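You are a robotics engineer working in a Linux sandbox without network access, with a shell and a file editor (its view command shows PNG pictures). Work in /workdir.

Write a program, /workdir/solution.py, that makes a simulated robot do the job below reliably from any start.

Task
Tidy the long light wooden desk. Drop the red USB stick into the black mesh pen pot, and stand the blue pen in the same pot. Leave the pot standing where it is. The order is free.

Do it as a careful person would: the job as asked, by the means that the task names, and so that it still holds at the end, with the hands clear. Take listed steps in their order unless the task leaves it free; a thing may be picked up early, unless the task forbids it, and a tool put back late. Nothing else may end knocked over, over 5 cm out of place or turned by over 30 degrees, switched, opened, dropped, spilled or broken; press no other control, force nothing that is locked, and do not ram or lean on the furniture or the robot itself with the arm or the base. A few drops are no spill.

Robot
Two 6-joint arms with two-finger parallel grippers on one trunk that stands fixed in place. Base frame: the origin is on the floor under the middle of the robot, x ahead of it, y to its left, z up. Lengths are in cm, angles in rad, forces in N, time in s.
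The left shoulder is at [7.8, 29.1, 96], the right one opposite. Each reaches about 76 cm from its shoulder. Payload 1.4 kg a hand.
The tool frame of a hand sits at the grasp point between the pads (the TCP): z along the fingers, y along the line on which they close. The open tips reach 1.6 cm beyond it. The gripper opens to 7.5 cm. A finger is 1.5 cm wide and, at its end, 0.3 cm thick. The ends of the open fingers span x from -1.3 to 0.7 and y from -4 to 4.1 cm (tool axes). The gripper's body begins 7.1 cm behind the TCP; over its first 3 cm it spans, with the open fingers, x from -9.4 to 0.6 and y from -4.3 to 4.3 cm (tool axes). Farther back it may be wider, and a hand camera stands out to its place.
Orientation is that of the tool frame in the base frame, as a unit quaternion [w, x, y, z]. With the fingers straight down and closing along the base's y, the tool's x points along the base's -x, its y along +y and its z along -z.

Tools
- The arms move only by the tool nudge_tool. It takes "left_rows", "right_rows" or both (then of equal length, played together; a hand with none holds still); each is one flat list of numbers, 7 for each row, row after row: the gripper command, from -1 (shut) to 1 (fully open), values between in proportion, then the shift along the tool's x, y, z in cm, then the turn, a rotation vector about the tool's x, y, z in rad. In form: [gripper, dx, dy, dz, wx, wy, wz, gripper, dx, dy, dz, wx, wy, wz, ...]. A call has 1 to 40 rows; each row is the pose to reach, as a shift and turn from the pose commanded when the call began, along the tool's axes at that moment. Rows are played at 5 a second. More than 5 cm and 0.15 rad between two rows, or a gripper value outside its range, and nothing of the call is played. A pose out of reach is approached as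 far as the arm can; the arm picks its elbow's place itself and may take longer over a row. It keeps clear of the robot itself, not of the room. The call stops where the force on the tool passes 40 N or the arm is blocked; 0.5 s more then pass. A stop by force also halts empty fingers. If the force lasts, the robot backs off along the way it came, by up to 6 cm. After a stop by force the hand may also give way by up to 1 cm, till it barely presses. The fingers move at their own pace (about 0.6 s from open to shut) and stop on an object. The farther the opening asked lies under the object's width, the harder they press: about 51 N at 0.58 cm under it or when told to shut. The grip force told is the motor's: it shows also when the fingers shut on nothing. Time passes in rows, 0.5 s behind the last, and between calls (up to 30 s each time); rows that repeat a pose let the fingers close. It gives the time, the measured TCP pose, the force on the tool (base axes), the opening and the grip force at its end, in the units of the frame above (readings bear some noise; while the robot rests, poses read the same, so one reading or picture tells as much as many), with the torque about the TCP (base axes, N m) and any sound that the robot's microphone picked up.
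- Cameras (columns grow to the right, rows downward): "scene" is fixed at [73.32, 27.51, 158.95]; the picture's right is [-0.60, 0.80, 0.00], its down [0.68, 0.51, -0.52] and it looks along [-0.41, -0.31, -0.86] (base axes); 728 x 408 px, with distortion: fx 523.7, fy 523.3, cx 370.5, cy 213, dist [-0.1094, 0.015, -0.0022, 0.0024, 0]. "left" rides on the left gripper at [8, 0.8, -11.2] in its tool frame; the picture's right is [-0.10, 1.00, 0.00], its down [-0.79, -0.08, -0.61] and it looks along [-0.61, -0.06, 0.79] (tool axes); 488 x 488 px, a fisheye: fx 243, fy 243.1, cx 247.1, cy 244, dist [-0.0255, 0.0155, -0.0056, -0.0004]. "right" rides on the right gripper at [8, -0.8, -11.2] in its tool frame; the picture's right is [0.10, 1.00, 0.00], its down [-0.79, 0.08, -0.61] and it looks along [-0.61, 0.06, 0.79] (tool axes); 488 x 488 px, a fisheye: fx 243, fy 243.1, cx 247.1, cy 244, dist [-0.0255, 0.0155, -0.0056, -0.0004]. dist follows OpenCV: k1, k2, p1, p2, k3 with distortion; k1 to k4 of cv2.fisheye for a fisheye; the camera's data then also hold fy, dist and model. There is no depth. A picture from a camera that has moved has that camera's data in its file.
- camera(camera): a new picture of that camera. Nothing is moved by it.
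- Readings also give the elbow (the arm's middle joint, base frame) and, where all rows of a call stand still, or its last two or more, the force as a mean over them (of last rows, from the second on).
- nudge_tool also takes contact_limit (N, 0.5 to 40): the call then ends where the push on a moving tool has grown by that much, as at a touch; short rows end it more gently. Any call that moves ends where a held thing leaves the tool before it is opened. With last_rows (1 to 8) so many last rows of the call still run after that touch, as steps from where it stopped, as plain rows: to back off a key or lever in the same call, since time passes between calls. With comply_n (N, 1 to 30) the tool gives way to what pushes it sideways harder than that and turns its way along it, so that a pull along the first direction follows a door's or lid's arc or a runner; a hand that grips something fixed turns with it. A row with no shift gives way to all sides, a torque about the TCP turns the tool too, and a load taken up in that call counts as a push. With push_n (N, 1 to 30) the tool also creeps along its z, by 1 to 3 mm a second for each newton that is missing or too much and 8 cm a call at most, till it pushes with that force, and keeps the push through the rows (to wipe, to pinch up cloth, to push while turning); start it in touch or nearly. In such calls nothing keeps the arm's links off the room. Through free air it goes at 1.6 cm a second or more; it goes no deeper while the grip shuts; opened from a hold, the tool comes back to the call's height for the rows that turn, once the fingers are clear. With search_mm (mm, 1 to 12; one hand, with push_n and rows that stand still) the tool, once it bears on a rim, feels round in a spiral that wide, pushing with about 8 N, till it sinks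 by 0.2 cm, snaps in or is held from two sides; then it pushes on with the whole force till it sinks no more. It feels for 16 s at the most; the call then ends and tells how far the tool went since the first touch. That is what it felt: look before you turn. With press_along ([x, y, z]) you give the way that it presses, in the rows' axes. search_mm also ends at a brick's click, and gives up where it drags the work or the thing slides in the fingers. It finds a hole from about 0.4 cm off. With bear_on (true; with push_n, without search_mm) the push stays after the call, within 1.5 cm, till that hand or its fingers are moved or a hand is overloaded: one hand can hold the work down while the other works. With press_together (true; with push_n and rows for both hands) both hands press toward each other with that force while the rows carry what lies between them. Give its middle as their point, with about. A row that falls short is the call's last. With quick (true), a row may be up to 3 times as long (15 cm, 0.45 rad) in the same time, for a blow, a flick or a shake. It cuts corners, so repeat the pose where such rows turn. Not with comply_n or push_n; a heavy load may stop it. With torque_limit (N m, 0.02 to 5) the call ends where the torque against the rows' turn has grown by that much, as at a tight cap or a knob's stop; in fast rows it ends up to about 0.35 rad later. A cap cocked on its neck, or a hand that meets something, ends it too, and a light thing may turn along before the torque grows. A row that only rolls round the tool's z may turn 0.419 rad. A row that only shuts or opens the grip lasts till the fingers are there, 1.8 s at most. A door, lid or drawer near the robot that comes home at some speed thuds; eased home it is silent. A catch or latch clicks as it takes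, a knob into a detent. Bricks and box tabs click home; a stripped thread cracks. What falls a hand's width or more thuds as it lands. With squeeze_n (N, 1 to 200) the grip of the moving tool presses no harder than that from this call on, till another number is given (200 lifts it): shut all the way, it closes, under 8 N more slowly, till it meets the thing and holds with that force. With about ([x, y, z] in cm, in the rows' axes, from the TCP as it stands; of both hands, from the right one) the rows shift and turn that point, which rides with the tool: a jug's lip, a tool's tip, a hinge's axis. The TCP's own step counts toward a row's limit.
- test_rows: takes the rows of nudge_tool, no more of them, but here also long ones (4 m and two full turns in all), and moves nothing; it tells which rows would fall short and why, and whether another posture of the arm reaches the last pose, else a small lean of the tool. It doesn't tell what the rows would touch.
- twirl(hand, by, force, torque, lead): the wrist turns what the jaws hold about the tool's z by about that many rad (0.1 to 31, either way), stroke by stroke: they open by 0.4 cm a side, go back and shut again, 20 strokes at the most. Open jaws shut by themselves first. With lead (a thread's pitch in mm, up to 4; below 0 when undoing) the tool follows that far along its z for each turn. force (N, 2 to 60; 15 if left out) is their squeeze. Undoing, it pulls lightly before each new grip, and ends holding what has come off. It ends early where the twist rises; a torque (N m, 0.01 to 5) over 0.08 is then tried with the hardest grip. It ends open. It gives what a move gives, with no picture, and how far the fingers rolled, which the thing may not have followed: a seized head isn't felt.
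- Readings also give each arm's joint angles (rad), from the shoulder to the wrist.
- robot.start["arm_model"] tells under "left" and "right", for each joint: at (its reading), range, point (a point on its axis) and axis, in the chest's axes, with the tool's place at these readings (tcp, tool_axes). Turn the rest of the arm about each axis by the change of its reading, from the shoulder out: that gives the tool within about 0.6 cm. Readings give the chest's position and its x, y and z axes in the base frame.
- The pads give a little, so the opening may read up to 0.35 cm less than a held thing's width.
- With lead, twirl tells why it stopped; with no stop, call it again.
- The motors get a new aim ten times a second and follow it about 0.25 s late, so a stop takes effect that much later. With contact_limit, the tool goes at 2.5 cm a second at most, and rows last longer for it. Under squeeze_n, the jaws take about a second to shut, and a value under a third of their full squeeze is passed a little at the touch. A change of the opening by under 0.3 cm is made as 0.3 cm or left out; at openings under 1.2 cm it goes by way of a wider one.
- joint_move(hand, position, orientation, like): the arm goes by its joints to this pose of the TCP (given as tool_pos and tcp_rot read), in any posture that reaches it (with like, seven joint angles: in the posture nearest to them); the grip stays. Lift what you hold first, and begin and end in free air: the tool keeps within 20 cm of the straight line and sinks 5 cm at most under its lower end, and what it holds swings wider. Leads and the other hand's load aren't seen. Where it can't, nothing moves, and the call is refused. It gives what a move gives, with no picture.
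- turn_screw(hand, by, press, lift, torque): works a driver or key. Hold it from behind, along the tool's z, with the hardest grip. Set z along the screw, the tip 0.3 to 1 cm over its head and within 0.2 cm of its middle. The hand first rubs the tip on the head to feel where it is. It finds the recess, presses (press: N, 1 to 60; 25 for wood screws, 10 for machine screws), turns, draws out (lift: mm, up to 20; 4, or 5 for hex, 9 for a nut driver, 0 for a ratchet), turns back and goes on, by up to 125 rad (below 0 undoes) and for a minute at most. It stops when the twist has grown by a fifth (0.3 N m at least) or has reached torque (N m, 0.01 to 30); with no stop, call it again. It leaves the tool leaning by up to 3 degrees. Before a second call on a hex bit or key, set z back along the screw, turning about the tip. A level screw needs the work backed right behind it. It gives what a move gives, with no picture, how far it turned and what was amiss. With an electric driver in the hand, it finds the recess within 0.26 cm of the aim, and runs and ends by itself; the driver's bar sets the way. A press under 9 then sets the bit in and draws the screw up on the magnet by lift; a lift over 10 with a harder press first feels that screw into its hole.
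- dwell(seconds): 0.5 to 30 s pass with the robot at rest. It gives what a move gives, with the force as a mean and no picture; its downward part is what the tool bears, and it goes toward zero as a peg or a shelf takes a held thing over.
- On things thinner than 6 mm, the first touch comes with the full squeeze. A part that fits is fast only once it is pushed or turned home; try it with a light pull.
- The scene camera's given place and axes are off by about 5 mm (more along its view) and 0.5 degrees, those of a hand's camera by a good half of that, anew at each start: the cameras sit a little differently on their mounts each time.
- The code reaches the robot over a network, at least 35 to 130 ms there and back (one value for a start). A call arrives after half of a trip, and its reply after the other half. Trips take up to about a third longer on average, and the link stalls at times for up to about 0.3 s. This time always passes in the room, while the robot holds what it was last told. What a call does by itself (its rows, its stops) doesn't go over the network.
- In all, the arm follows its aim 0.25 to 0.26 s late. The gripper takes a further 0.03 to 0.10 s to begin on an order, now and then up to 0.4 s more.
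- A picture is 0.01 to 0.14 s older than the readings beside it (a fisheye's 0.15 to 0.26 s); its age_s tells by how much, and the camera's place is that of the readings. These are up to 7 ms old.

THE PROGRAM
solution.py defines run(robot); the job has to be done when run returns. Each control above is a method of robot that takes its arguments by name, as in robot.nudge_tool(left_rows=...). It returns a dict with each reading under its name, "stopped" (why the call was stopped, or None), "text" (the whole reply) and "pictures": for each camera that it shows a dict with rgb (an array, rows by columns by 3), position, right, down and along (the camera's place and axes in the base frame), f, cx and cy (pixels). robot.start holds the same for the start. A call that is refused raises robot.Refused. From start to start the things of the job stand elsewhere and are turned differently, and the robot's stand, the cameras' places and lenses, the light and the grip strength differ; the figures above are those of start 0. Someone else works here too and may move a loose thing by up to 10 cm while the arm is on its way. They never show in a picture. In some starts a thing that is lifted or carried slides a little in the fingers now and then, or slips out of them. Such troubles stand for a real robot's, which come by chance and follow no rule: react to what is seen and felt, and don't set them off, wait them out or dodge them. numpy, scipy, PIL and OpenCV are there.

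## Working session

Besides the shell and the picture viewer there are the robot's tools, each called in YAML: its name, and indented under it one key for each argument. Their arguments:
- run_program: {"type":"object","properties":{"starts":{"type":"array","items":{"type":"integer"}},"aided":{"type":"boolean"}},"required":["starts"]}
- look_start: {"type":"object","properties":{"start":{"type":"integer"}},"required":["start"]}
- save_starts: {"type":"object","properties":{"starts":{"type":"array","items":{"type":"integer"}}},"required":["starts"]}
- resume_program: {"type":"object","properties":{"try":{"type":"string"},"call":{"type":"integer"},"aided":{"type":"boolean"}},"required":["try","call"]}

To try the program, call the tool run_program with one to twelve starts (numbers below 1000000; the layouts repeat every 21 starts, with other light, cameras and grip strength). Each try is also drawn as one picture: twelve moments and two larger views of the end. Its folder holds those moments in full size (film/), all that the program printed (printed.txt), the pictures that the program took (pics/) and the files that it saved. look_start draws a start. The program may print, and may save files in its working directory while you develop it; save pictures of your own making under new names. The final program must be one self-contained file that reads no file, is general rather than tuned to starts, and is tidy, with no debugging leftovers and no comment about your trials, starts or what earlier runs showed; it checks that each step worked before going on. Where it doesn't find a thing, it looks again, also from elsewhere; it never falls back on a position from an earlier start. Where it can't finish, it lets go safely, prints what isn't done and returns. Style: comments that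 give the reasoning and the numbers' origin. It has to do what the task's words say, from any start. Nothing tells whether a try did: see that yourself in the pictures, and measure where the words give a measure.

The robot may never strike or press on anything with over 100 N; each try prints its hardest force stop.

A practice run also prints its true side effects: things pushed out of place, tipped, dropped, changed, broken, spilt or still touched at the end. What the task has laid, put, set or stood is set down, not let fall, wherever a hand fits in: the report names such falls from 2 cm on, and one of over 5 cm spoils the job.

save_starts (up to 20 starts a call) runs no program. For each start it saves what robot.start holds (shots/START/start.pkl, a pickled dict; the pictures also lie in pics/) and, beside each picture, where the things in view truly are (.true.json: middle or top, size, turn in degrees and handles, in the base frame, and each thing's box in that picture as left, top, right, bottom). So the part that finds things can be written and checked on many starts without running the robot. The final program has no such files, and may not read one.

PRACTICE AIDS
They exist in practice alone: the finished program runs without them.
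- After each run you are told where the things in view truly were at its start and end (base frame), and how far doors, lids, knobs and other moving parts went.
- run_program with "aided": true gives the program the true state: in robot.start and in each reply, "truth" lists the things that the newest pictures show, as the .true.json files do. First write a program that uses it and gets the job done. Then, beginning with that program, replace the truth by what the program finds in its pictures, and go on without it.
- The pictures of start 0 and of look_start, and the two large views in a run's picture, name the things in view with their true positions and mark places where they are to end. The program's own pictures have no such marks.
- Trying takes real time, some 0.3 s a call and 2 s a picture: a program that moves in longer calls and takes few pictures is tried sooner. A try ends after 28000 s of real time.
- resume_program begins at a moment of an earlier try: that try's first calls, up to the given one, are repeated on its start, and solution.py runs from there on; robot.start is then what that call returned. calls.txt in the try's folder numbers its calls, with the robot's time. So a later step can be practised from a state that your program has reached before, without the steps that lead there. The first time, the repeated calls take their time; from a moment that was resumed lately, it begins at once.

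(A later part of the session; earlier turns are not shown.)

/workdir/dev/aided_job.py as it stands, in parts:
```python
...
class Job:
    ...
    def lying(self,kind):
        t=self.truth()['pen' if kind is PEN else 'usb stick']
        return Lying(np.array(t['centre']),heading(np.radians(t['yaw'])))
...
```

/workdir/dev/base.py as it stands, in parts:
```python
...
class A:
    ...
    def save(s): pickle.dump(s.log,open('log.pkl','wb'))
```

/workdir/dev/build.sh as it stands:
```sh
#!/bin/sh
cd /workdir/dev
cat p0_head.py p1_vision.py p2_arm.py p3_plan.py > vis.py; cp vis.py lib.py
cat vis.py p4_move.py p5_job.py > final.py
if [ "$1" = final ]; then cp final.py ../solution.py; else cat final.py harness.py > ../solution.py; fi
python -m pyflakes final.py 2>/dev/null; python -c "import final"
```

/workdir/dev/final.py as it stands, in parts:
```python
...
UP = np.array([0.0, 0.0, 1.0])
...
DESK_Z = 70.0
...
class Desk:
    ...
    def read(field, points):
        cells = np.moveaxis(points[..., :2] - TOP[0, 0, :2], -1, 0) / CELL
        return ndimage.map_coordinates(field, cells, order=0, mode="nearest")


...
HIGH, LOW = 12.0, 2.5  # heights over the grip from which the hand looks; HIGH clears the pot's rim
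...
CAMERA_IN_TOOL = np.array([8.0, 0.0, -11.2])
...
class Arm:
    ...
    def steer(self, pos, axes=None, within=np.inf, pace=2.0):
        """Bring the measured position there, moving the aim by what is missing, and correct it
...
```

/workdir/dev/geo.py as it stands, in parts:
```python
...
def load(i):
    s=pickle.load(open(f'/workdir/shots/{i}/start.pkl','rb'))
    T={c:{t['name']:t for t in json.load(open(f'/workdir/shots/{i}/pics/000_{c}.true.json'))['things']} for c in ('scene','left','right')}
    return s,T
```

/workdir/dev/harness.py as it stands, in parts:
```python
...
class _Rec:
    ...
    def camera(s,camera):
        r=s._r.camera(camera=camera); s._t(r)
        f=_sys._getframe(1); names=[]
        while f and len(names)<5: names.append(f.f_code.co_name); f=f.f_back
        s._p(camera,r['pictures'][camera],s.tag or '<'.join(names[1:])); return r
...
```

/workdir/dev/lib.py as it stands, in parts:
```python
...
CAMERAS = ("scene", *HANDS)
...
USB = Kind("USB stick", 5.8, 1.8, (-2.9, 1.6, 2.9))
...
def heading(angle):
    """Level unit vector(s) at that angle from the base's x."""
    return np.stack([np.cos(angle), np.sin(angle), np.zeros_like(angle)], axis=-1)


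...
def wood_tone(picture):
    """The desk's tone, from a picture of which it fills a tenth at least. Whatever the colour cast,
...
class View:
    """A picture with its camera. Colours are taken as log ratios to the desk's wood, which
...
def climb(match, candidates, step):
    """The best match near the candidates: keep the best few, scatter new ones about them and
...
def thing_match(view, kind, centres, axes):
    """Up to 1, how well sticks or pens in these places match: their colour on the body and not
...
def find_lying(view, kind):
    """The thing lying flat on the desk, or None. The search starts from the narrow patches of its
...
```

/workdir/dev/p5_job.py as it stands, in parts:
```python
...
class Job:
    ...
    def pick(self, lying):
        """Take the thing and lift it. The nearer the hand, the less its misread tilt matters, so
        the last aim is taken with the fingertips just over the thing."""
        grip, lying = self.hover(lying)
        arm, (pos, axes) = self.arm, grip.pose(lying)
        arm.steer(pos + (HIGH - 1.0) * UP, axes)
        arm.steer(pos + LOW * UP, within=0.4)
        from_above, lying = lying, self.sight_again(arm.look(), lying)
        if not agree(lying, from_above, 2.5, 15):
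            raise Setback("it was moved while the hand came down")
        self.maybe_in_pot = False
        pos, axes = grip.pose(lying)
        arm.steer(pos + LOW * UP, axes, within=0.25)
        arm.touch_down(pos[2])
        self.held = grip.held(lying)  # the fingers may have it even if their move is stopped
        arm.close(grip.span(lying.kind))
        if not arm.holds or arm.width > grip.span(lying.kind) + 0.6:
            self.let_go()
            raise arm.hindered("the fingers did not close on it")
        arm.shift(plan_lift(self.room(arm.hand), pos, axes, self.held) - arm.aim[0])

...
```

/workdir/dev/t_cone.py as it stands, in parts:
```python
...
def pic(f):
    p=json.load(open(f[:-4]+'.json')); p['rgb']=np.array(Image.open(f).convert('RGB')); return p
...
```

run_program:
  starts: [640,641,642,643,644,645,646,647,648,649,650,651]

```text
start 640: the program ran to its end; ended at 173 s after 113 calls; force stops 0; side effects: none; picture: runs/034_start640/film.png
truly, at the start (base frame, cm): usb stick middle [56.1, -11.4, 70.4], turned -39.0 degrees; pen pot middle [57.0, 4.2, 74.9], turned 99.0 degrees; pen middle [36.6, 4.9, 70.5], turned -41.0 degrees
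truly, at the end (base frame, cm): usb stick middle [57.3, 4.5, 70.8], turned -50.0 degrees; pen pot middle [56.9, 4.2, 74.9], turned 100.0 degrees; pen middle [57.4, 3.9, 76.2], turned 166.0 degrees
  vote USB stick True [-18. -12.  18.]
  vote USB stick True [-8. 22. 21.]
The USB stick is in the pot.
The pen: it was laid down for a better grip.
  vote pen True [-18.  13.  20.]
  vote pen True [-18. -13.  19.]
The pen is in the pot.

start 641: the program ran to its end; ended at 494 s after 252 calls; force stops 0; side effects: none; picture: runs/034_start641/film.png
truly, at the start (base frame, cm): usb stick middle [59.6, -12.2, 70.4], turned -50.0 degrees; pen pot middle [45.0, -0.6, 74.9], turned -25.0 degrees; pen middle [31.5, 3.2, 70.5], turned 76.0 degrees
truly, at the end (base frame, cm): usb stick middle [44.1, -1.3, 71.3], turned -48.0 degrees; pen pot middle [45.1, -0.7, 74.9], turned -25.0 degrees; pen middle [45.4, -1.2, 76.3], turned -50.0 degrees; pink plastic box middle [29.4, 53.4, 75.5], turned 53.0 degrees; aa battery middle [59.6, -23.4, 70.7], turned 45.0 degrees
The USB stick: injected loss.
  vote USB stick False [-13.  -6.  26.]
  vote USB stick False [-10.  21.  21.]
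  vote USB stick False [  2. -22.  21.]
The USB stick: it does not show under the hand.
  vote USB stick False [-14.   8.  26.]
  vote USB stick False [-11. -20.  22.]
  vote USB stick False [ 1. 23. 20.]
The USB stick: it does not show under the hand.
  vote USB stick False [-13.   9.  26.]
  vote USB stick False [-11. -19.  22.]
  vote USB stick False [ 1. 24. 20.]
The USB stick: it does not show under the hand.
  vote USB stick False [-14.   7.  26.]
  vote USB stick False [-11. -21.  22.]
  vote USB stick False [ 0. 22. 20.]
  vote USB stick True [-14.   7.  25.]
  vote USB stick True [-11. -21.  22.]
The USB stick is in the pot.
The pen: injected loss.
  vote pen False [-13.   8.  26.]
  vote pen False [-11. -20.  22.]
  vote pen False [ 1. 24. 20.]
The pen: it is nowhere to be seen.
  vote pen False [-14.   8.  26.]
  vote pen False [-11. -20.  22.]
  vote pen False [ 1. 24. 20.]
The pen: injected loss.
  vote pen False [-14.  -6.  26.]
  vote pen False [-12.  22.  21.]
  vote pen False [  0. -22.  21.]
  vote pen True [-13.   8.  26.]
  vote pen True [-11. -20.  22.]
The pen is in the pot.

start 642: the program ran to its end; ended at 760 s after 346 calls; force stops 0; side effects: none; picture: runs/034_start642/film.png
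truly, at the start (base frame, cm): usb stick middle [56.3, -10.9, 70.4], turned -5.0 degrees; pen pot middle [53.0, -0.9, 74.9], turned -6.0 degrees; pen middle [62.0, 12.6, 70.5], turned 116.0 degrees
truly, at the end (base frame, cm): usb stick middle [67.3, 1.6, 70.4], turned 176.0 degrees; pen pot middle [53.0, -0.9, 74.9], turned -6.0 degrees; pen middle [73.9, 2.5, 70.4], turned -141.0 degrees
 injected loss.
  vote USB stick False [-18. -12.  21.]
  vote USB stick False [-11.  22.  19.]
  vote USB stick False [-19.  14.  19.]
The USB stick: no hand has room to take it.
  vote USB stick False [-19.  13.  19.]
  vote USB stick False [-10. -21.  21.]
  vote USB stick False [-19. -12.  21.]
The USB stick: no hand has room to take it.
  vote USB stick False [-20.  14.  20.]
  vote USB stick False [-10. -21.  21.]
  vote USB stick False [-19. -12.  21.]
The USB stick: no hand has room to take it.
  vote USB stick False [-20.  14.  20.]
  vote USB stick False [-10. -21.  21.]
  vote USB stick False [-19. -12.  21.]
The USB stick: no hand has room to take it.
  vote USB stick False [-20.  14.  20.]
  vote USB stick False [-10. -21.  21.]
  vote USB stick False [-19. -12.  21.]
The USB stick: no hand has room to take it.
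  vote USB stick False [-20.  14.  20.]
  vote USB stick False [-10. -21.  21.]
  vote USB stick False [-19. -12.  21.]
The USB stick: no hand has room to take it.
  vote USB stick False [-20.  14.  20.]
  vote USB stick False [-10. -21.  21.]
  vote USB stick False [-19. -12.  21.]
The USB stick: no hand has room to take it.
  vote USB stick False [-20.  14.  20.]
  vote USB stick False [-10. -21.  21.]
  vote USB stick False [-19. -12.  21.]
The USB stick: no hand has room to take it.
  vote USB stick False [-20.  14.  19.]
  vote USB stick False [-10. -21.  21.]
  vote USB stick False [-19. -12.  21.]
The USB stick: no hand has room to take it.
  vote USB stick False [-20.  14.  20.]
  vote USB stick False [-10. -21.  21.]
  vote USB stick False [-19. -12.  21.]
The USB stick: no hand has room to take it.
Not done: the USB stick is not in the pot.
The pen: injected loss.
  vote pen False [-20.  14.  19.]
  vote pen False [-11. -21.  21.]
  vote pen False [-19. -12.  21.]
The pen: injected loss.
  vote pen False [-20. -13.  21.]
  vote pen False [-12.  22.  20.]
  vote pen False [  2. -24.  21.]
The pen: it does not show under the hand.
  vote pen False [-20. -13.  22.]
  vote pen False [-12.  22.  19.]
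  vote pen False [  1. -25.  21.]
The pen: the fingers did not close on it.
The pen: it does not show under the hand.
The pen: no hand has room to take it.
The pen: the fingers did not close on it.
The pen: no hand has room to take it.
The pen: it was moved while the hand came down.
The pen: it does not show under the hand.
The pen: no hand has room to take it.
The pen: no hand has room to take it.
Not done: the pen is not in the pot.

start 643: the program ran to its end; ended at 315 s after 196 calls; force stops 0; side effects: none; picture: runs/034_start643/film.png
truly, at the start (base frame, cm): usb stick middle [41.7, -3.3, 70.4], turned -80.0 degrees; pen pot middle [37.7, 5.4, 74.9], turned 33.0 degrees; pen middle [25.1, 5.7, 70.5], turned 46.0 degrees
truly, at the end (base frame, cm): usb stick middle [38.1, 7.3, 73.1], turned 78.0 degrees; pen pot middle [37.7, 5.5, 74.9], turned 33.0 degrees; pen middle [38.6, 5.3, 76.3], turned -128.0 degrees; pink plastic box middle [25.8, 56.9, 75.5], turned 53.0 degrees; aa battery middle [54.5, -11.6, 70.7], turned 45.0 degrees; thick old television middle [71.2, 29.2, 99.0], turned -40.0 degrees
The USB stick: injected loss.
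  vote USB stick False [ -6. -14.  25.]
  vote USB stick False [-20.  12.  20.]
  vote USB stick False [ 9. 12. 25.]
  vote USB stick True [-14.   9.  25.]
  vote USB stick True [-11. -20.  20.]
The USB stick is in the pot.
The pen: injected loss.
  vote pen False [-15.   8.  25.]
  vote pen False [-12. -21.  20.]
  vote pen False [ 12. -19.  20.]
The pen: it slipped out of the fingers.
  vote pen False [-14.   9.  25.]
  vote pen False [-11. -20.  20.]
  vote pen False [ 13. -19.  20.]
The pen: it was laid down for a better grip.
  vote pen True [ -6. -14.  25.]
  vote pen True [-20.  11.  20.]
The pen is in the pot.

start 644: the program ran to its end; ended at 362 s after 221 calls; force stops 0; side effects: none; picture: runs/034_start644/film.png
truly, at the start (base frame, cm): usb stick middle [49.7, -1.6, 70.4], turned -107.0 degrees; pen pot middle [31.7, -3.3, 74.9], turned 34.0 degrees; pen middle [28.0, 15.8, 70.5], turned 36.0 degrees; aa battery middle [52.7, -9.8, 70.7], turned 45.0 degrees; pink plastic box middle [29.3, 53.4, 75.5], turned 53.0 degrees; thick old television middle [74.7, 25.7, 99.0], turned -40.0 degrees
truly, at the end (base frame, cm): usb stick middle [31.6, -4.1, 70.8], turned 139.0 degrees; pen pot middle [31.8, -3.4, 74.9], turned 34.0 degrees; pen middle [32.6, -3.6, 76.2], turned 115.0 degrees; pink plastic box middle [29.3, 53.4, 75.5], turned 53.0 degrees; aa battery middle [51.7, -9.9, 70.7], turned 44.0 degrees
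The USB stick: injected loss.
  vote USB stick False [-6. 15. 23.]
  vote USB stick False [-10. -24.  20.]
  vote USB stick False [ 10. -17.  25.]
  vote USB stick True [-7. 15. 24.]
  vote USB stick True [-11. -23.  19.]
The USB stick is in the pot.
The pen: injected loss.
  vote pen False [-6. 16. 24.]
  vote pen False [-20. -14.  19.]
  vote pen False [  9. -16.  25.]
The pen: the fingers did not close on it.
The pen: injected loss.
  vote pen False [ -8. -14.  24.]
  vote pen False [-11.  24.  18.]
  vote pen False [12. 23. 19.]
The pen: it slipped out of the fingers.
The pen: it slipped out of the fingers.
  vote pen True [-7. 15. 24.]
  vote pen True [-20. -15.  20.]
The pen is in the pot.

start 645: the program ran to its end; ended at 353 s after 207 calls; force stops 0; side effects: pen was dropped, not set down; picture: runs/034_start645/film.png
truly, at the start (base frame, cm): usb stick middle [55.2, -12.3, 70.4], turned 17.0 degrees; pen pot middle [41.4, -6.0, 74.9], turned 9.0 degrees; pen middle [26.1, 16.8, 70.5], turned -41.0 degrees
truly, at the end (base frame, cm): usb stick middle [42.0, -6.3, 70.8], turned 170.0 degrees; pen pot middle [41.4, -6.1, 74.9], turned 9.0 degrees; pen middle [42.7, -8.3, 78.0], turned -69.0 degrees; aa battery middle [54.1, -21.8, 70.7], turned 45.0 degrees; pink plastic box middle [25.8, 56.9, 75.5], turned 53.0 degrees; thick old television middle [71.2, 29.2, 99.0], turned -40.0 degrees
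The USB stick: injected loss.
  vote USB stick False [-14.  -8.  24.]
  vote USB stick False [-11.  22.  20.]
  vote USB stick False [  1. -23.  20.]
  vote USB stick True [-13.  10.  25.]
  vote USB stick True [-11. -21.  20.]
The USB stick is in the pot.
The pen: it was moved while the hand came down.
The pen: injected loss.
  vote pen False [-7. 14. 25.]
  vote pen False [-20. -13.  20.]
  vote pen False [ -0. -23.  20.]
The pen: it slipped out of the fingers.
The pen: injected loss.
  vote pen False [-11. -11.  24.]
  vote pen False [-8. 20. 20.]
  vote pen False [  3. -25.  20.]
  vote pen True [-17.  11.  19.]
  vote pen True [ -5. -16.  25.]
The pen is in the pot.

start 646: the program ran to its end; ended at 273 s after 163 calls; force stops 0; side effects: none; picture: runs/034_start646/film.png
truly, at the start (base frame, cm): usb stick middle [51.8, -2.5, 70.4], turned 14.0 degrees; pen pot middle [35.0, 5.7, 74.9], turned -130.0 degrees; pen middle [26.9, 20.9, 70.5], turned -64.0 degrees; thick old television middle [71.2, 36.3, 99.0], turned -40.0 degrees; pink plastic box middle [25.8, 64.0, 75.5], turned 53.0 degrees
truly, at the end (base frame, cm): usb stick middle [34.7, 5.2, 70.8], turned -70.0 degrees; pen pot middle [35.0, 5.7, 74.9], turned -131.0 degrees; pen middle [35.5, 5.9, 76.3], turned 166.0 degrees; aa battery middle [55.4, -5.4, 70.7], turned 45.0 degrees; pink plastic box middle [25.8, 64.0, 75.5], turned 53.0 degrees
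The USB stick: injected loss.
  vote USB stick False [ -9. -14.  25.]
  vote USB stick False [-21.  13.  19.]
  vote USB stick False [ 7. 14. 25.]
  vote USB stick True [-14.   9.  24.]
  vote USB stick True [-12. -20.  20.]
The USB stick is in the pot.
The pen: injected loss.
  vote pen False [-14.  10.  24.]
  vote pen False [-12. -20.  20.]
  vote pen False [ 11. -19.  20.]
The pen: injected loss.
  vote pen False [-13.   9.  24.]
  vote pen False [-12. -21.  20.]
  vote pen False [ 12. -20.  21.]
  vote pen True [-14.   9.  24.]
  vote pen True [-12. -20.  20.]
The pen is in the pot.

start 647: the program ran to its end; ended at 293 s after 177 calls; force stops 0; side effects: none; picture: runs/034_start647/film.png
truly, at the start (base frame, cm): usb stick middle [45.0, -21.0, 70.4], turned 132.0 degrees; pen pot middle [40.3, -2.4, 74.9], turned 104.0 degrees; pen middle [32.8, 10.5, 70.5], turned -165.0 degrees; aa battery middle [62.0, -19.2, 70.7], turned 45.0 degrees
truly, at the end (base frame, cm): usb stick middle [40.7, -2.2, 70.8], turned 4.0 degrees; pen pot middle [40.3, -2.5, 74.9], turned 104.0 degrees; pen middle [40.3, -2.9, 76.3], turned 128.0 degrees; pink plastic box middle [25.8, 56.9, 75.5], turned 53.0 degrees; aa battery middle [62.0, -19.2, 70.7], turned 45.0 degrees; thick old television middle [71.2, 29.2, 99.0], turned -40.0 degrees
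The USB stick: injected loss.
  vote USB stick False [-14.  -9.  23.]
  vote USB stick False [-12.  23.  18.]
  vote USB stick False [ -0. -24.  19.]
  vote USB stick True [-14.  11.  24.]
  vote USB stick True [-12. -22.  18.]
The USB stick is in the pot.
The pen: injected loss.
  vote pen False [-14.  10.  24.]
  vote pen False [-12. -22.  19.]
  vote pen False [-0. 25. 19.]
The pen: injected loss.
  vote pen False [-13.  -8.  24.]
  vote pen False [-11.  24.  19.]
  vote pen False [  1. -22.  19.]
  vote pen True [-14.  11.  24.]
  vote pen True [-12. -22.  19.]
The pen is in the pot.

start 648: the program ran to its end; ended at 284 s after 181 calls; force stops 0; side effects: none; picture: runs/034_start648/film.png
truly, at the start (base frame, cm): usb stick middle [44.3, -23.8, 70.4], turned -118.0 degrees; pen pot middle [32.3, -13.5, 74.9], turned -123.0 degrees; pen middle [24.7, -0.8, 70.5], turned 15.0 degrees; aa battery middle [35.3, -45.0, 70.7], turned 0.0 degrees; white paper tissue middle [52.4, -60.4, 81.7], its own corners [[54.3, -66.0, 75.2], [51.3, -54.8, 75.4], [51.1, -52.5, 88.1], [53.2, -68.2, 88.1]], 11% lying open; white tissue pack middle [52.5, -60.5, 74.4], turned 10.0 degrees
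truly, at the end (base frame, cm): usb stick middle [32.3, -13.9, 71.3], turned 74.0 degrees; pen pot middle [32.3, -13.5, 74.9], turned -123.0 degrees; pen middle [32.4, -14.1, 76.4], turned -56.0 degrees; aa battery middle [35.3, -45.0, 70.7], turned 0.0 degrees; pink plastic box middle [63.5, 22.0, 75.5], turned 8.0 degrees; white paper tissue middle [52.4, -60.4, 81.7], its own corners [[54.3, -66.0, 75.2], [51.3, -54.8, 75.4], [51.1, -52.5, 88.1], [53.2, -68.2, 88.1]], 11% lying open
The USB stick: injected loss.
  vote USB stick False [-14. -10.  24.]
  vote USB stick False [-12.  23.  19.]
  vote USB stick False [12. 20. 20.]
  vote USB stick True [-14. -10.  24.]
  vote USB stick True [-11.  24.  19.]
The USB stick is in the pot.
The pen: injected loss.
  vote pen False [-12.  21.  18.]
  vote pen True [-15. -12.  24.]
  vote pen False [  6. -16.  24.]
  vote pen False [11. 20. 20.]
The pen: injected loss.
  vote pen False [-14.  -9.  24.]
  vote pen False [-12.  24.  19.]
  vote pen False [12. 21. 20.]
  vote pen True [-11.  23.  18.]
  vote pen True [-14. -10.  24.]
The pen is in the pot.

start 649: the program ran to its end; ended at 545 s after 292 calls; force stops 0; side effects: none; picture: runs/034_start649/film.png
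truly, at the start (base frame, cm): usb stick middle [59.1, -16.8, 70.4], turned 108.0 degrees; pen pot middle [45.3, -10.1, 74.9], turned 131.0 degrees; pen middle [46.8, 8.1, 70.5], turned -133.0 degrees
truly, at the end (base frame, cm): usb stick middle [45.9, -10.0, 70.8], turned 43.0 degrees; pen pot middle [45.4, -10.2, 74.9], turned 131.0 degrees; pen middle [45.7, -10.5, 76.3], turned 129.0 degrees; pink plastic box middle [29.4, 53.4, 75.5], turned 53.0 degrees
The USB stick: the hand did not get down to the desk.
The USB stick: injected loss.
  vote USB stick False [-13. -10.  23.]
  vote USB stick False [-10.  22.  18.]
  vote USB stick False [  1. -24.  19.]
  vote USB stick True [-13.  -9.  24.]
  vote USB stick True [-10.  22.  18.]
The USB stick is in the pot.
The pen: injected loss.
  vote pen False [-10.  21.  18.]
  vote pen False [-20. -14.  18.]
  vote pen False [  0. -24.  19.]
The pen: injected loss.
  vote pen False [-12. -10.  24.]
  vote pen False [-9. 22. 18.]
  vote pen False [  2. -23.  19.]
The pen: it was moved while the hand came down.
  vote pen False [-12.  -9.  24.]
  vote pen False [-9. 22. 18.]
  vote pen False [  2. -23.  19.]
The pen: it was moved while the hand came down.
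  vote pen False [-12. -10.  23.]
  vote pen False [-9. 22. 18.]
  vote pen False [  2. -23.  20.]
The pen: it was laid down for a better grip.
The pen: it was moved while the hand came down.
  vote pen True [-17.  14.  18.]
  vote pen True [ -7. -15.  24.]
The pen is in the pot.

start 650: the program ran to its end; ended at 399 s after 249 calls; force stops 0; side effects: none; picture: runs/034_start650/film.png
truly, at the start (base frame, cm): usb stick middle [58.5, -22.1, 70.4], turned -67.0 degrees; pen pot middle [46.7, 3.5, 74.9], turned -12.0 degrees; pen middle [33.3, 19.7, 70.5], turned 2.0 degrees
truly, at the end (base frame, cm): usb stick middle [46.3, 6.0, 73.4], turned -142.0 degrees; pen pot middle [46.7, 3.5, 74.9], turned -12.0 degrees; pen middle [47.0, 3.1, 76.3], turned 144.0 degrees; pink plastic box middle [29.4, 60.5, 75.5], turned 53.0 degrees
The USB stick: it was moved while the hand came down.
The USB stick: it slipped out of the fingers.
  vote USB stick False [-20. -12.  20.]
  vote USB stick False [-12.  23.  19.]
  vote USB stick False [  0. -23.  20.]
  vote USB stick True [-19. -11.  19.]
  vote USB stick True [-11.  23.  19.]
The USB stick is in the pot.
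The pen: injected loss.
  vote pen False [-13.  11.  25.]
  vote pen False [-11. -20.  20.]
  vote pen False [ 1. 26. 20.]
The pen: it was laid down for a better grip.
The pen: it slipped out of the fingers.
The pen: injected loss.
  vote pen False [-14.  10.  25.]
  vote pen False [-11. -21.  20.]
  vote pen False [ 0. 24. 20.]
The pen: it was laid down for a better grip.
  vote pen True [-15.   9.  25.]
  vote pen True [-12. -21.  20.]
The pen is in the pot.

start 651: the program ran to its end; ended at 526 s after 328 calls; force stops 0; side effects: none; picture: runs/034_start651/film.png
truly, at the start (base frame, cm): usb stick middle [45.0, -11.7, 70.4], turned 57.0 degrees; pen pot middle [54.7, 7.9, 74.9], turned 107.0 degrees; pen middle [36.2, 13.9, 70.5], turned -40.0 degrees
truly, at the end (base frame, cm): usb stick middle [55.4, 13.5, 70.4], turned 23.0 degrees; pen pot middle [54.8, 7.9, 74.9], turned 107.0 degrees; pen middle [56.4, 6.6, 77.0], turned -41.0 degrees; pink plastic box middle [29.4, 60.5, 75.5], turned 53.0 degrees
The USB stick: it was moved while the hand came down.
The USB stick: injected loss.
  vote USB stick False [-19. -12.  19.]
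  vote USB stick False [-12.  20.  21.]
  vote USB stick False [-1. -4. 29.]
The USB stick: no hand has room to take it.
  vote USB stick False [-19.  12.  20.]
  vote USB stick False [-10. -21.  20.]
  vote USB stick False [-18. -12.  19.]
The USB stick: it was moved while the hand came down.
  vote USB stick False [-19.  11.  20.]
  vote USB stick False [-11. -22.  20.]
  vote USB stick False [-19. -13.  19.]
The USB stick: it was moved while the hand came down.
  vote USB stick False [-20.  11.  20.]
  vote USB stick False [-11. -21.  20.]
  vote USB stick False [-19. -13.  20.]
The USB stick: no hand has room to take it.
  vote USB stick False [-19.  12.  20.]
  vote USB stick False [-11. -22.  20.]
  vote USB stick False [-19. -13.  20.]
The USB stick: it was moved while the hand came down.
  vote USB stick False [-19.  11.  20.]
  vote USB stick False [-10. -22.  20.]
  vote USB stick False [-19. -13.  20.]
The USB stick: it was moved while the hand came down.
  vote USB stick False [-20.  11.  20.]
  vote USB stick False [-11. -22.  20.]
  vote USB stick False [-19. -13.  20.]
The USB stick: it was moved while the hand came down.
  vote USB stick False [-20.  11.  20.]
  vote USB stick False [-11. -21.  20.]
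  vote USB stick False [-19. -13.  19.]
The USB stick: it was moved while the hand came down.
  vote USB stick False [-20.  12.  20.]
  vote USB stick False [-11. -21.  20.]
  vote USB stick False [-19. -13.  20.]
The USB stick: it was moved while the hand came down.
  vote USB stick False [-20.  11.  20.]
  vote USB stick False [-11. -22.  20.]
  vote USB stick False [-19. -13.  19.]
The USB stick: it was moved while the hand came down.
Not done: the USB stick is not in the pot.
The pen: injected loss.
  vote pen False [-20.  12.  20.]
  vote pen False [-11. -21.  20.]
  vote pen False [-19. -12.  19.]
The pen: it was laid down for a better grip.
The pen: injected loss.
  vote pen False [-19. -13.  20.]
  vote pen False [-11.  20.  21.]
  vote pen True [ 0. -3. 28.]
  vote pen False [-20.  11.  20.]
  vote pen True [-20.  12.  20.]
  vote pen True [-10. -20.  20.]
The pen is in the pot.
```

```bash
cd /workdir/dev; ./build.sh final; cd ../runs/034_start651; ls pics/*.png | tr '\n' ' ' | sed 's#pics/##g'; python3 - <<'E'
from PIL import Image, ImageDraw
import glob,os,json,numpy as np
names=[f for f in sorted(glob.glob('pics/*.png')) if 55<=int(os.path.basename(f)[:3])<=135]
names=[n for n in names if json.load(open(n[:-4]+'.json'))['position'][2]<97][:12]
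W=400
im=Image.new('RGB',(W*4,W*((len(names)+3)//4)))
for i,n in enumerate(names):
    p=Image.open(n).convert('RGB').resize((W,W)); ImageDraw.Draw(p).text((3,3),n+str(json.load(open(n[:-4]+'.json'))['position']),fill=(255,255,0))
    im.paste(p,(i%4*W,i//4*W))
im.save('/tmp/m651.png')
E
```

```text
000_left.png 000_right.png 000_scene.png 003_scene.png 004_left.png 005_right.png 006_scene.png 008_right.png 012_right.png 015_right.png 018_right.png 021_right.png 040_right.png 044_left.png 047_left.png 050_left.png 052_left.png 055_left.png 057_left.png 061_right.png 064_right.png 066_right.png 070_left.png 075_left.png 079_left.png 083_right.png 085_right.png 087_right.png 091_left.png 095_left.png 098_left.png 102_right.png 104_right.png 107_right.png 111_left.png 113_left.png 117_right.png 119_right.png 121_right.png 125_left.png 128_left.png 132_left.png 135_right.png 137_right.png 140_right.png 143_left.png 148_left.png 151_left.png 155_right.png 157_right.png 159_right.png 163_left.png 166_left.png 169_left.png 173_right.png 175_right.png 177_right.png 180_left.png 184_left.png 187_left.png 190_right.png 193_right.png 195_right.png 198_left.png 201_left.png 205_left.png 208_right.png 210_right.png 212_right.png 216_left.png 219_left.png 222_scene.png 224_left.png 227_left.png 237_left.png 241_left.png 245_right.png 247_right.png 249_right.png 251_right.png 255_right.png 261_right.png 279_right.png 280_right.png 294_right.png 296_right.png 300_right.png 312_right.png 316_right.png 319_left.png 322_left.png 325_left.png 327_left.png 330_left.png 334_left.png 347_left.png 350_left.png 352_left.png 356_left.png 365_left.png 368_right.png 
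```

View /tmp/m651.png

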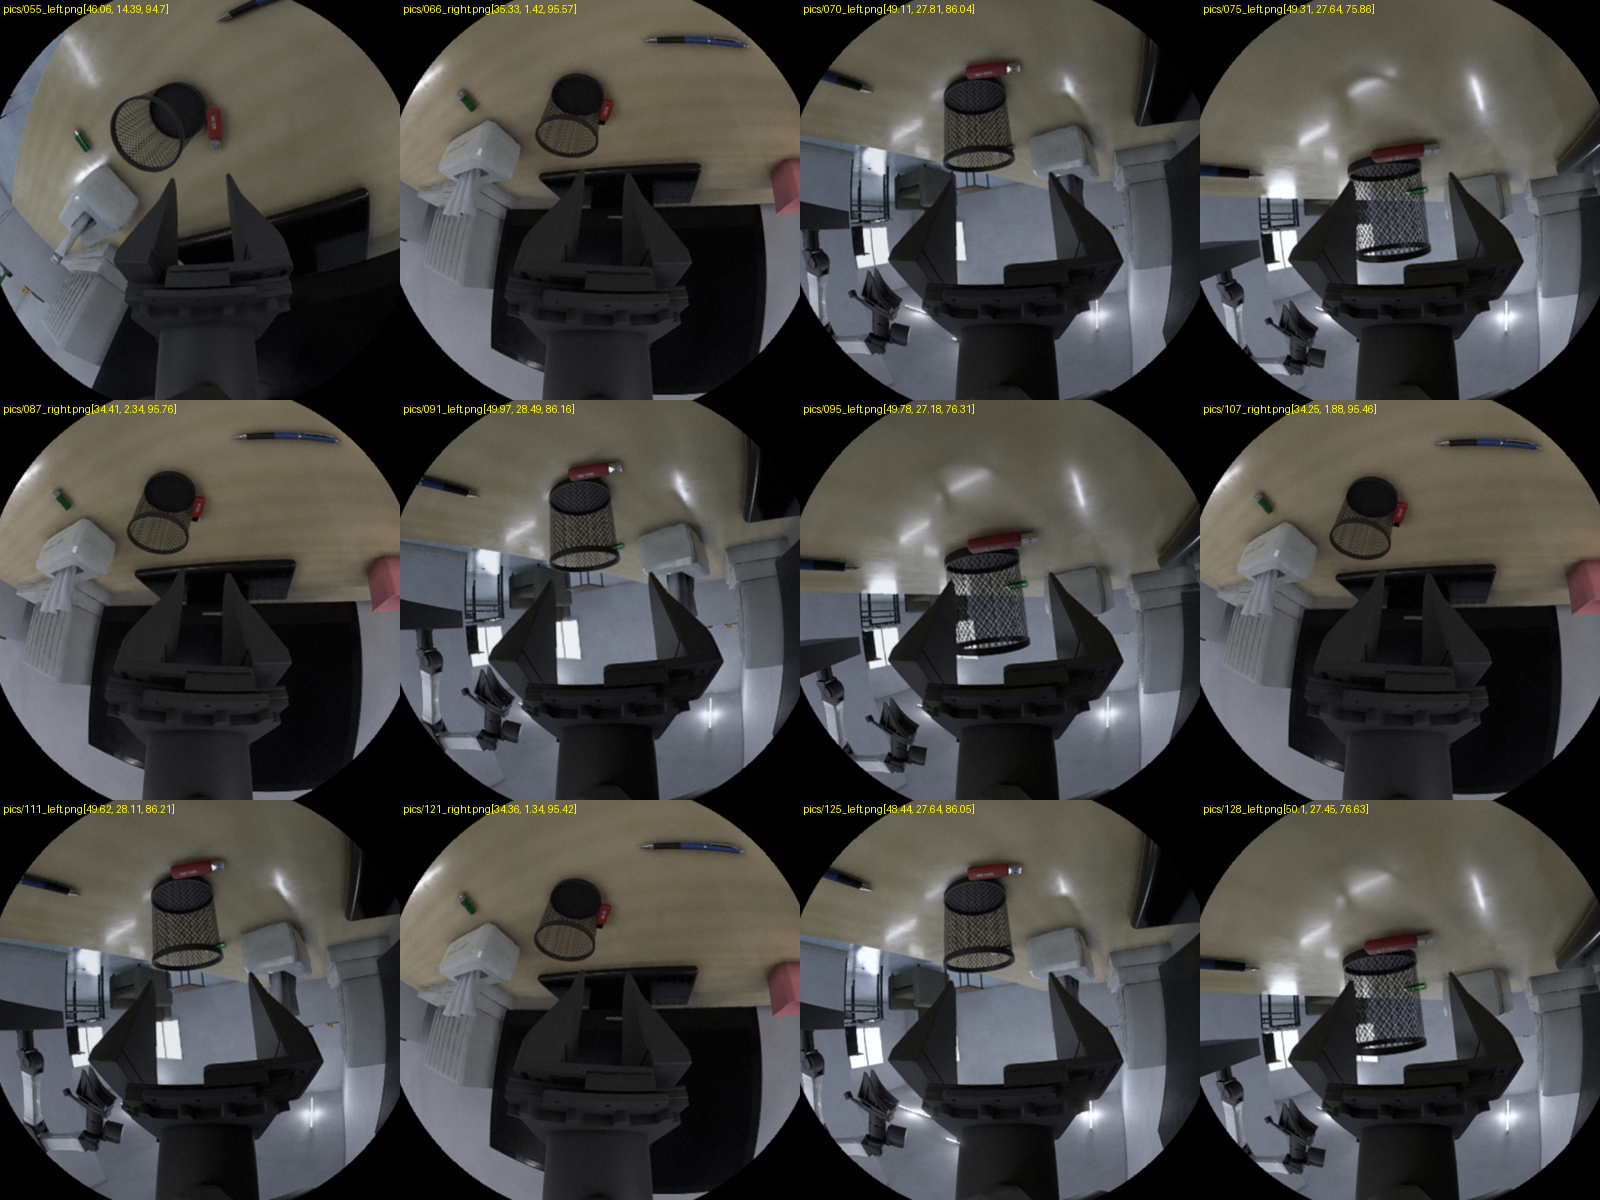

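```bash
cd /workdir/dev; cat > t_flat.py <<'E'
from t_cone import *
d='/workdir/runs/034_start651/pics/'
wood={c:wood_tone(pic(d+f'000_{c}.png')) for c in CAMERAS}
for f in sorted(glob.glob(d+'*left.png')):
    n=os.path.basename(f)
    if not 68<=int(n[:3])<=220: continue
    v=View(pic(f),wood['left'])
    if v.position[2]>90: continue
    l=find_lying(v,USB)
    def placed(p): 
        ax=heading(p[...,3]); return v.position+(l.centre-v.position)*p[...,4:5]+p[...,:3]*[1,1,0],ax
    st=np.array([0,0,0,np.arctan2(l.axis[1],l.axis[0]),1])+np.random.default_rng(0).normal(size=(3000,5))*[.3,.3,0,.15,.15]
    b,s=climb(lambda p:thing_match(v,USB,*placed(p)),st,np.array([.2,.2,0,.05,.05]))
    print(n,v.position.round(1),(l.centre-[55.4,13.5,70.5]).round(1),round(np.degrees(np.arctan2(l.axis[1],l.axis[0])))-23,'score %.2f'%thing_match(v,USB,l.centre[None],l.axis[None])[0],'| free range',(placed(b)[0]-[55.4,13.5,70.5]).round(1),round(np.degrees(b[3]))-23,'%.2f'%s)
E
python3 t_flat.py; cat t_moved.py; tail -30 moved_a.txt
```

```text
070_left.png [49.1 27.8 86. ] [-0.8  0.4  0. ] 0 score 0.67 | free range [-0.3 -0.7 -1.2] 0 0.71
075_left.png [49.3 27.6 75.9] [-1.   1.3  0. ] 23 score 0.48 | free range [ 0.4 -1.7 -1.4] 8 0.56
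091_left.png [50.  28.5 86.2] [-0.7  0.3  0. ] 0 score 0.66 | free range [-0.3 -0.8 -1.2] -1 0.70
095_left.png [49.8 27.2 76.3] [-0.9  1.1  0. ] 20 score 0.49 | free range [ 0.3 -1.5 -1.4] 8 0.57
111_left.png [49.6 28.1 86.2] [-1.   0.6  0. ] 11 score 0.66 | free range [-0.5 -0.7 -1.3] 0 0.70
125_left.png [48.4 27.6 86. ] [-0.5  0.2  0. ] -1 score 0.68 | free range [-0.1 -0.8 -1. ] 0 0.72
128_left.png [50.1 27.4 76.6] [-0.8  0.9  0. ] 19 score 0.50 | free range [ 0.4 -1.8 -1.4] 7 0.56
143_left.png [48.  27.8 86.1] [-0.9  0.4  0. ] 0 score 0.67 | free range [-0.4 -0.6 -1.2] 0 0.72
148_left.png [49.  27.7 75.7] [-1.1  1.2  0. ] 23 score 0.47 | free range [ 0.4 -1.6 -1.4] 8 0.57
163_left.png [49.9 28.4 86. ] [-0.9  0.5  0. ] 0 score 0.66 | free range [-0.5 -0.6 -1.3] 0 0.70
166_left.png [49.6 27.5 76.2] [-1.2  1.5  0. ] 22 score 0.46 | free range [ 0.2 -1.5 -1.6] 9 0.56
180_left.png [49.8 28.4 86.2] [-1.   0.5  0. ] 1 score 0.65 | free range [-0.6 -0.7 -1.3] 0 0.68
184_left.png [49.  27.5 76. ] [-1.1  1.4  0. ] 23 score 0.46 | free range [ 0.4 -1.7 -1.5] 8 0.59
198_left.png [49.8 28.  86.2] [-0.9  0.5  0. ] 0 score 0.67 | free range [-0.6 -0.5 -1.1] 0 0.71
201_left.png [49.3 27.8 75.9] [-1.1  1.7  0. ] 24 score 0.45 | free range [ 0.3 -1.4 -1.5] 10 0.57
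216_left.png [50.  27.9 86.1] [-0.9  0.5  0. ] 1 score 0.65 | free range [-0.5 -0.6 -1.3] 0 0.69
219_left.png [49.5 27.6 76.5] [-1.   1.5  0. ] 20 score 0.48 | free range [ 0.3 -1.4 -1.4] 9 0.56
from t_plan import *
from multiprocessing import Pool
def f(i):
    j,T=job_for(i); rs=j.rooms(); rng=np.random.default_rng(i); out=[]
    for k,n in ((USB,'usb stick'),(PEN,'pen')):
        c=0
        while c<12:
            ly=Lying(k,np.array(T[n]['centre'])+rng.uniform(5,10)*heading(rng.uniform(0,6.3)),heading(np.radians(T[n]['yaw']+rng.uniform(-30,30))))
            pts=ly.centre+np.outer(np.linspace(-.5,.5,9)*k.length,ly.axis)
            if (apart(pts,j.pot)<4+k.width/2+.5).any(): continue
            if (Desk.read(j.desk.to_edge,pts)<=0).mean()>.3: continue
            c+=1
            try: h,g=plan_grip(rs,ly); cost=descent_cost(rs[h],*[a[None] for a in g.pose(ly)])[0]; dr=plan_drop(rs[h],g.held(ly))[1]
            except Setback: g=None
            out.append((i,k.name,ly.centre[:2].round(1).tolist(),round(float(np.degrees(np.arctan2(ly.axis[1],ly.axis[0])))),round(float(apart(pts,j.pot).min()),1),None if g is None else (h[0],round(float(cost),1),round(float(dr),1),round(np.degrees(g.pitch)),round(np.degrees(g.side)),round(np.degrees(g.skew)),float(g.slide))))
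    return out
if __name__=='__main__':
    R=sum(Pool().map(f,range(21)),[])
    for k in(USB,PEN):
        rs=[r for r in R if r[1]==k.name]; print(k.name,len(rs),'none',sum(r[5] is None for r in rs),'skew',sum(r[5] is not None and r[5][5]!=0 for r in rs))
        for r in rs:
            if r[5] is None or r[5][1]>1.5 or r[5][2]>100 or abs(r[5][4])>20: print('  ',r)
USB stick 252 none 0 skew 14
   (2, 'USB stick', [62.5, -10.6], 1, 19.4, ('r', 3.4, 0.5, -40, -12, 0, 0.0))
   (3, 'USB stick', [56.9, -9.7], -15, 15.2, ('r', 2.6, 0.2, 15, 0, -20, 0.0))
   (6, 'USB stick', [65.3, -26.6], 163, 19.1, ('r', 3.5, 0.5, -40, -12, 0, 0.0))
   (6, 'USB stick', [62.7, -22.1], 177, 15.0, ('r', 3.5, 0.5, -30, -12, 0, 0.0))
   (6, 'USB stick', [55.2, -19.6], -155, 8.0, ('r', 1.9, 0.4, -10, 0, 0, 0.0))
   (10, 'USB stick', [62.0, -3.7], -24, 7.2, ('r', 1.1, 0.7, -20, -24, 0, 0.0))
   (11, 'USB stick', [54.0, -12.2], -44, 11.8, ('r', 1.7, 0.4, -5, -12, 0, 0.0))
   (11, 'USB stick', [62.7, -8.1], -24, 16.3, ('r', 3.4, 0.2, 20, 12, -20, 0.0))
   (11, 'USB stick', [63.3, -8.3], -23, 16.9, ('r', 3.6, 0.2, 20, 12, -20, 0.0))
   (11, 'USB stick', [54.0, -6.3], -49, 8.0, ('r', 2.4, 0.3, 0, -12, 0, 0.0))
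   (11, 'USB stick', [62.0, -4.2], -26, 14.6, ('l', 2.0, 0.5, -40, -6, -20, 0.0))
   (15, 'USB stick', [45.8, -10.4], 45, 6.3, ('r', 1.3, 0.5, -15, -24, 0, 0.0))
   (15, 'USB stick', [51.3, -7.5], -3, 7.1, ('r', 2.4, 0.3, 0, -12, 0, 0.0))
pen 252 none 0 skew 21
   (1, 'pen', [55.9, 12.3], 144, 28.8, ('l', 0.1, 203.4, -5, -6, 0, 9.6))
   (1, 'pen', [58.4, 11.9], 125, 29.7, ('l', 0.0, 203.5, -10, -12, 0, 9.6))
   (3, 'pen', [27.2, -0.3], -12, 7.1, ('r', 0.2, 202.1, 15, 0, 0, 9.6))
   (3, 'pen', [25.8, -1.3], -35, 7.5, ('r', 0.3, 202.1, 5, 0, 0, 9.6))
   (12, 'pen', [63.1, 18.9], 143, 21.9, ('l', 0.2, 203.2, -15, -6, 0, 9.6))
   (12, 'pen', [70.3, 10.0], 91, 17.8, ('l', 0.9, 429.5, -45, -18, 20, 9.6))
   (12, 'pen', [67.7, 9.5], 135, 17.8, ('l', 0.0, 416.4, -35, -6, 0, 9.6))
   (12, 'pen', [71.2, 10.5], 100, 20.0, ('l', 1.0, 429.2, -45, -12, 20, 9.6))
```

```bash
cd /workdir/dev; python3 - <<'E'
s=open('p5_job.py').read()
a='''        """Take the thing and lift it. The nearer the hand, the less its misread tilt matters, so
        the last aim is taken with the fingertips just over the thing."""
'''
b='''        """Take the thing and lift it. The nearer the hand, the less its misread tilt matters, so
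        the last aim is taken with the fingertips just over the thing. The camera stays 12 cm over
        the desk, though: a line of sight under 40 degrees magnifies every error along it."""
'''
assert a in s; s=s.replace(a,b)
a='''        arm.steer(pos + LOW * UP, within=0.4)
        from_above'''
b='''        camera_height = (pos + axes @ CAMERA_IN_TOOL)[2] - DESK_Z
        arm.steer(pos + max(LOW, 12.0 - camera_height) * UP, within=0.4)
        from_above'''
assert a in s; s=s.replace(a,b); open('p5_job.py','w').write(s)
E
./build.sh final; awk 'length>100' final.py; sed -n 25,50p ../runs/034_start651/calls.txt | tr '\n' ';'
cat > shim.py <<'E'

# practice only: a resumed start lacks the pictures
_run=run
def run(robot):
    print(sorted(robot.start))
    robot.start.setdefault('pictures',{})
    for c in CAMERAS: robot.start['pictures'][c]=robot.camera(camera=c)['pictures'][c]
    _run(robot)
_pg=plan_grip
def plan_grip(rooms,lying):
    h,g=_pg(rooms,lying); print('  plan',lying.kind.name,lying.centre.round(1),h,np.degrees([g.pitch,g.side,g.skew]).round(),g.slide); return h,g
E
cat final.py shim.py > ../solution.py
```

```text
25 26.3 s nudge_tool;26 27.0 s nudge_tool;27 27.8 s nudge_tool;28 28.5 s nudge_tool;29 31.5 s nudge_tool;30 32.9 s nudge_tool;31 35.2 s nudge_tool;32 42.1 s nudge_tool;33 43.7 s nudge_tool;34 45.5 s nudge_tool;35 45.5 s camera;36 49.5 s nudge_tool;37 51.9 s nudge_tool;38 52.0 s camera;39 57.7 s nudge_tool;40 57.8 s camera;41 63.5 s nudge_tool;42 63.5 s camera;43 65.9 s nudge_tool;44 65.9 s camera;45 69.6 s nudge_tool;46 69.6 s camera;47 73.9 s nudge_tool;48 74.0 s camera;49 76.9 s nudge_tool;50 80.3 s nudge_tool;
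```

resume_program:
  try: "034_start651"
  call: 36

```text
start 651: the program ran to its end; ended at 362 s after 171 calls; force stops 0; side effects: none; picture: runs/035_start651/film.png
truly, at the start (base frame, cm): usb stick middle [45.0, -11.7, 70.4], turned 57.0 degrees; pen pot middle [54.7, 7.9, 74.9], turned 107.0 degrees; pen middle [36.2, 13.9, 70.5], turned -40.0 degrees
truly, at the end (base frame, cm): usb stick middle [55.2, 8.6, 70.8], turned 22.0 degrees; pen pot middle [55.0, 7.8, 74.9], turned 104.0 degrees; pen middle [55.3, 7.1, 76.2], turned -43.0 degrees; pink plastic box middle [29.4, 60.5, 75.5], turned 53.0 degrees
['arm_model', 'chest axes', 'chest position', 'left_contact_force', 'left_elbow', 'left_grasp_force', 'left_joint angles', 'left_tcp_rot', 'left_tool_pos', 'left_torque', 'left_width', 'pictures', "right joints allow a turn about the tool's z of", 'right_contact_force', 'right_elbow', 'right_grasp_force', 'right_joint angles', 'right_tcp_rot', 'right_tool_pos', 'right_torque', 'right_width', 'stopped', 'text', 'time']
  plan USB stick [51.7 15.9 70.5] left [-10.  12.   0.] 0.0
The USB stick: no hand has room to take it.
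  plan USB stick [55.  14.4 70.5] left [-45.   0.  90.] 0.0
The USB stick: the fingers did not close on it.
  plan USB stick [57.2 15.1 70.5] left [-15.  18.   0.] 0.0
  plan USB stick [57.7 14.1 70.5] left [ 15.   0. -90.] 0.0
The USB stick: no hand has room to take it.
  plan USB stick [57.6 14.6 70.5] left [  5.   0. -90.] 0.0
The USB stick: no hand has room to take it.
  plan USB stick [57.3 14.8 70.5] left [  5.   0. -90.] 0.0
  plan USB stick [57.9 14.3 70.5] left [ 20.   0. -90.] 0.0
The USB stick: no hand has room to take it.
  plan USB stick [57.3 14.7 70.5] left [  5.   0. -90.] 0.0
The USB stick: no hand has room to take it.
  plan USB stick [56.9 14.7 70.5] left [  5.   0. -90.] 0.0
The USB stick: no hand has room to take it.
  plan USB stick [57.6 14.6 70.5] left [ 10.   0. -90.] 0.0
The USB stick: it was laid down for a better grip.
  plan USB stick [40.2 22.1 70.5] left [5. 0. 0.] 0.0
The USB stick is in the pot.
  plan pen [35.9 13.4 70.5] left [-5.  0.  0.] 0.0
The pen is in the pot.
```

```bash
cd /workdir/dev; ./build.sh final; cmp final.py ../solution.py && md5sum ../solution.py; grep -nE "pickle|open\(|truth|inject|harness" ../solution.py; ls ../runs | sed 's/.*start//' | sort -n | uniq | tail -14 | tr '\n' ' '
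```

```text
30acadb781a3562b0a1b5adb704c7373  ../solution.py
622 623 640 641 642 643 644 645 646 647 648 649 650 651 
```

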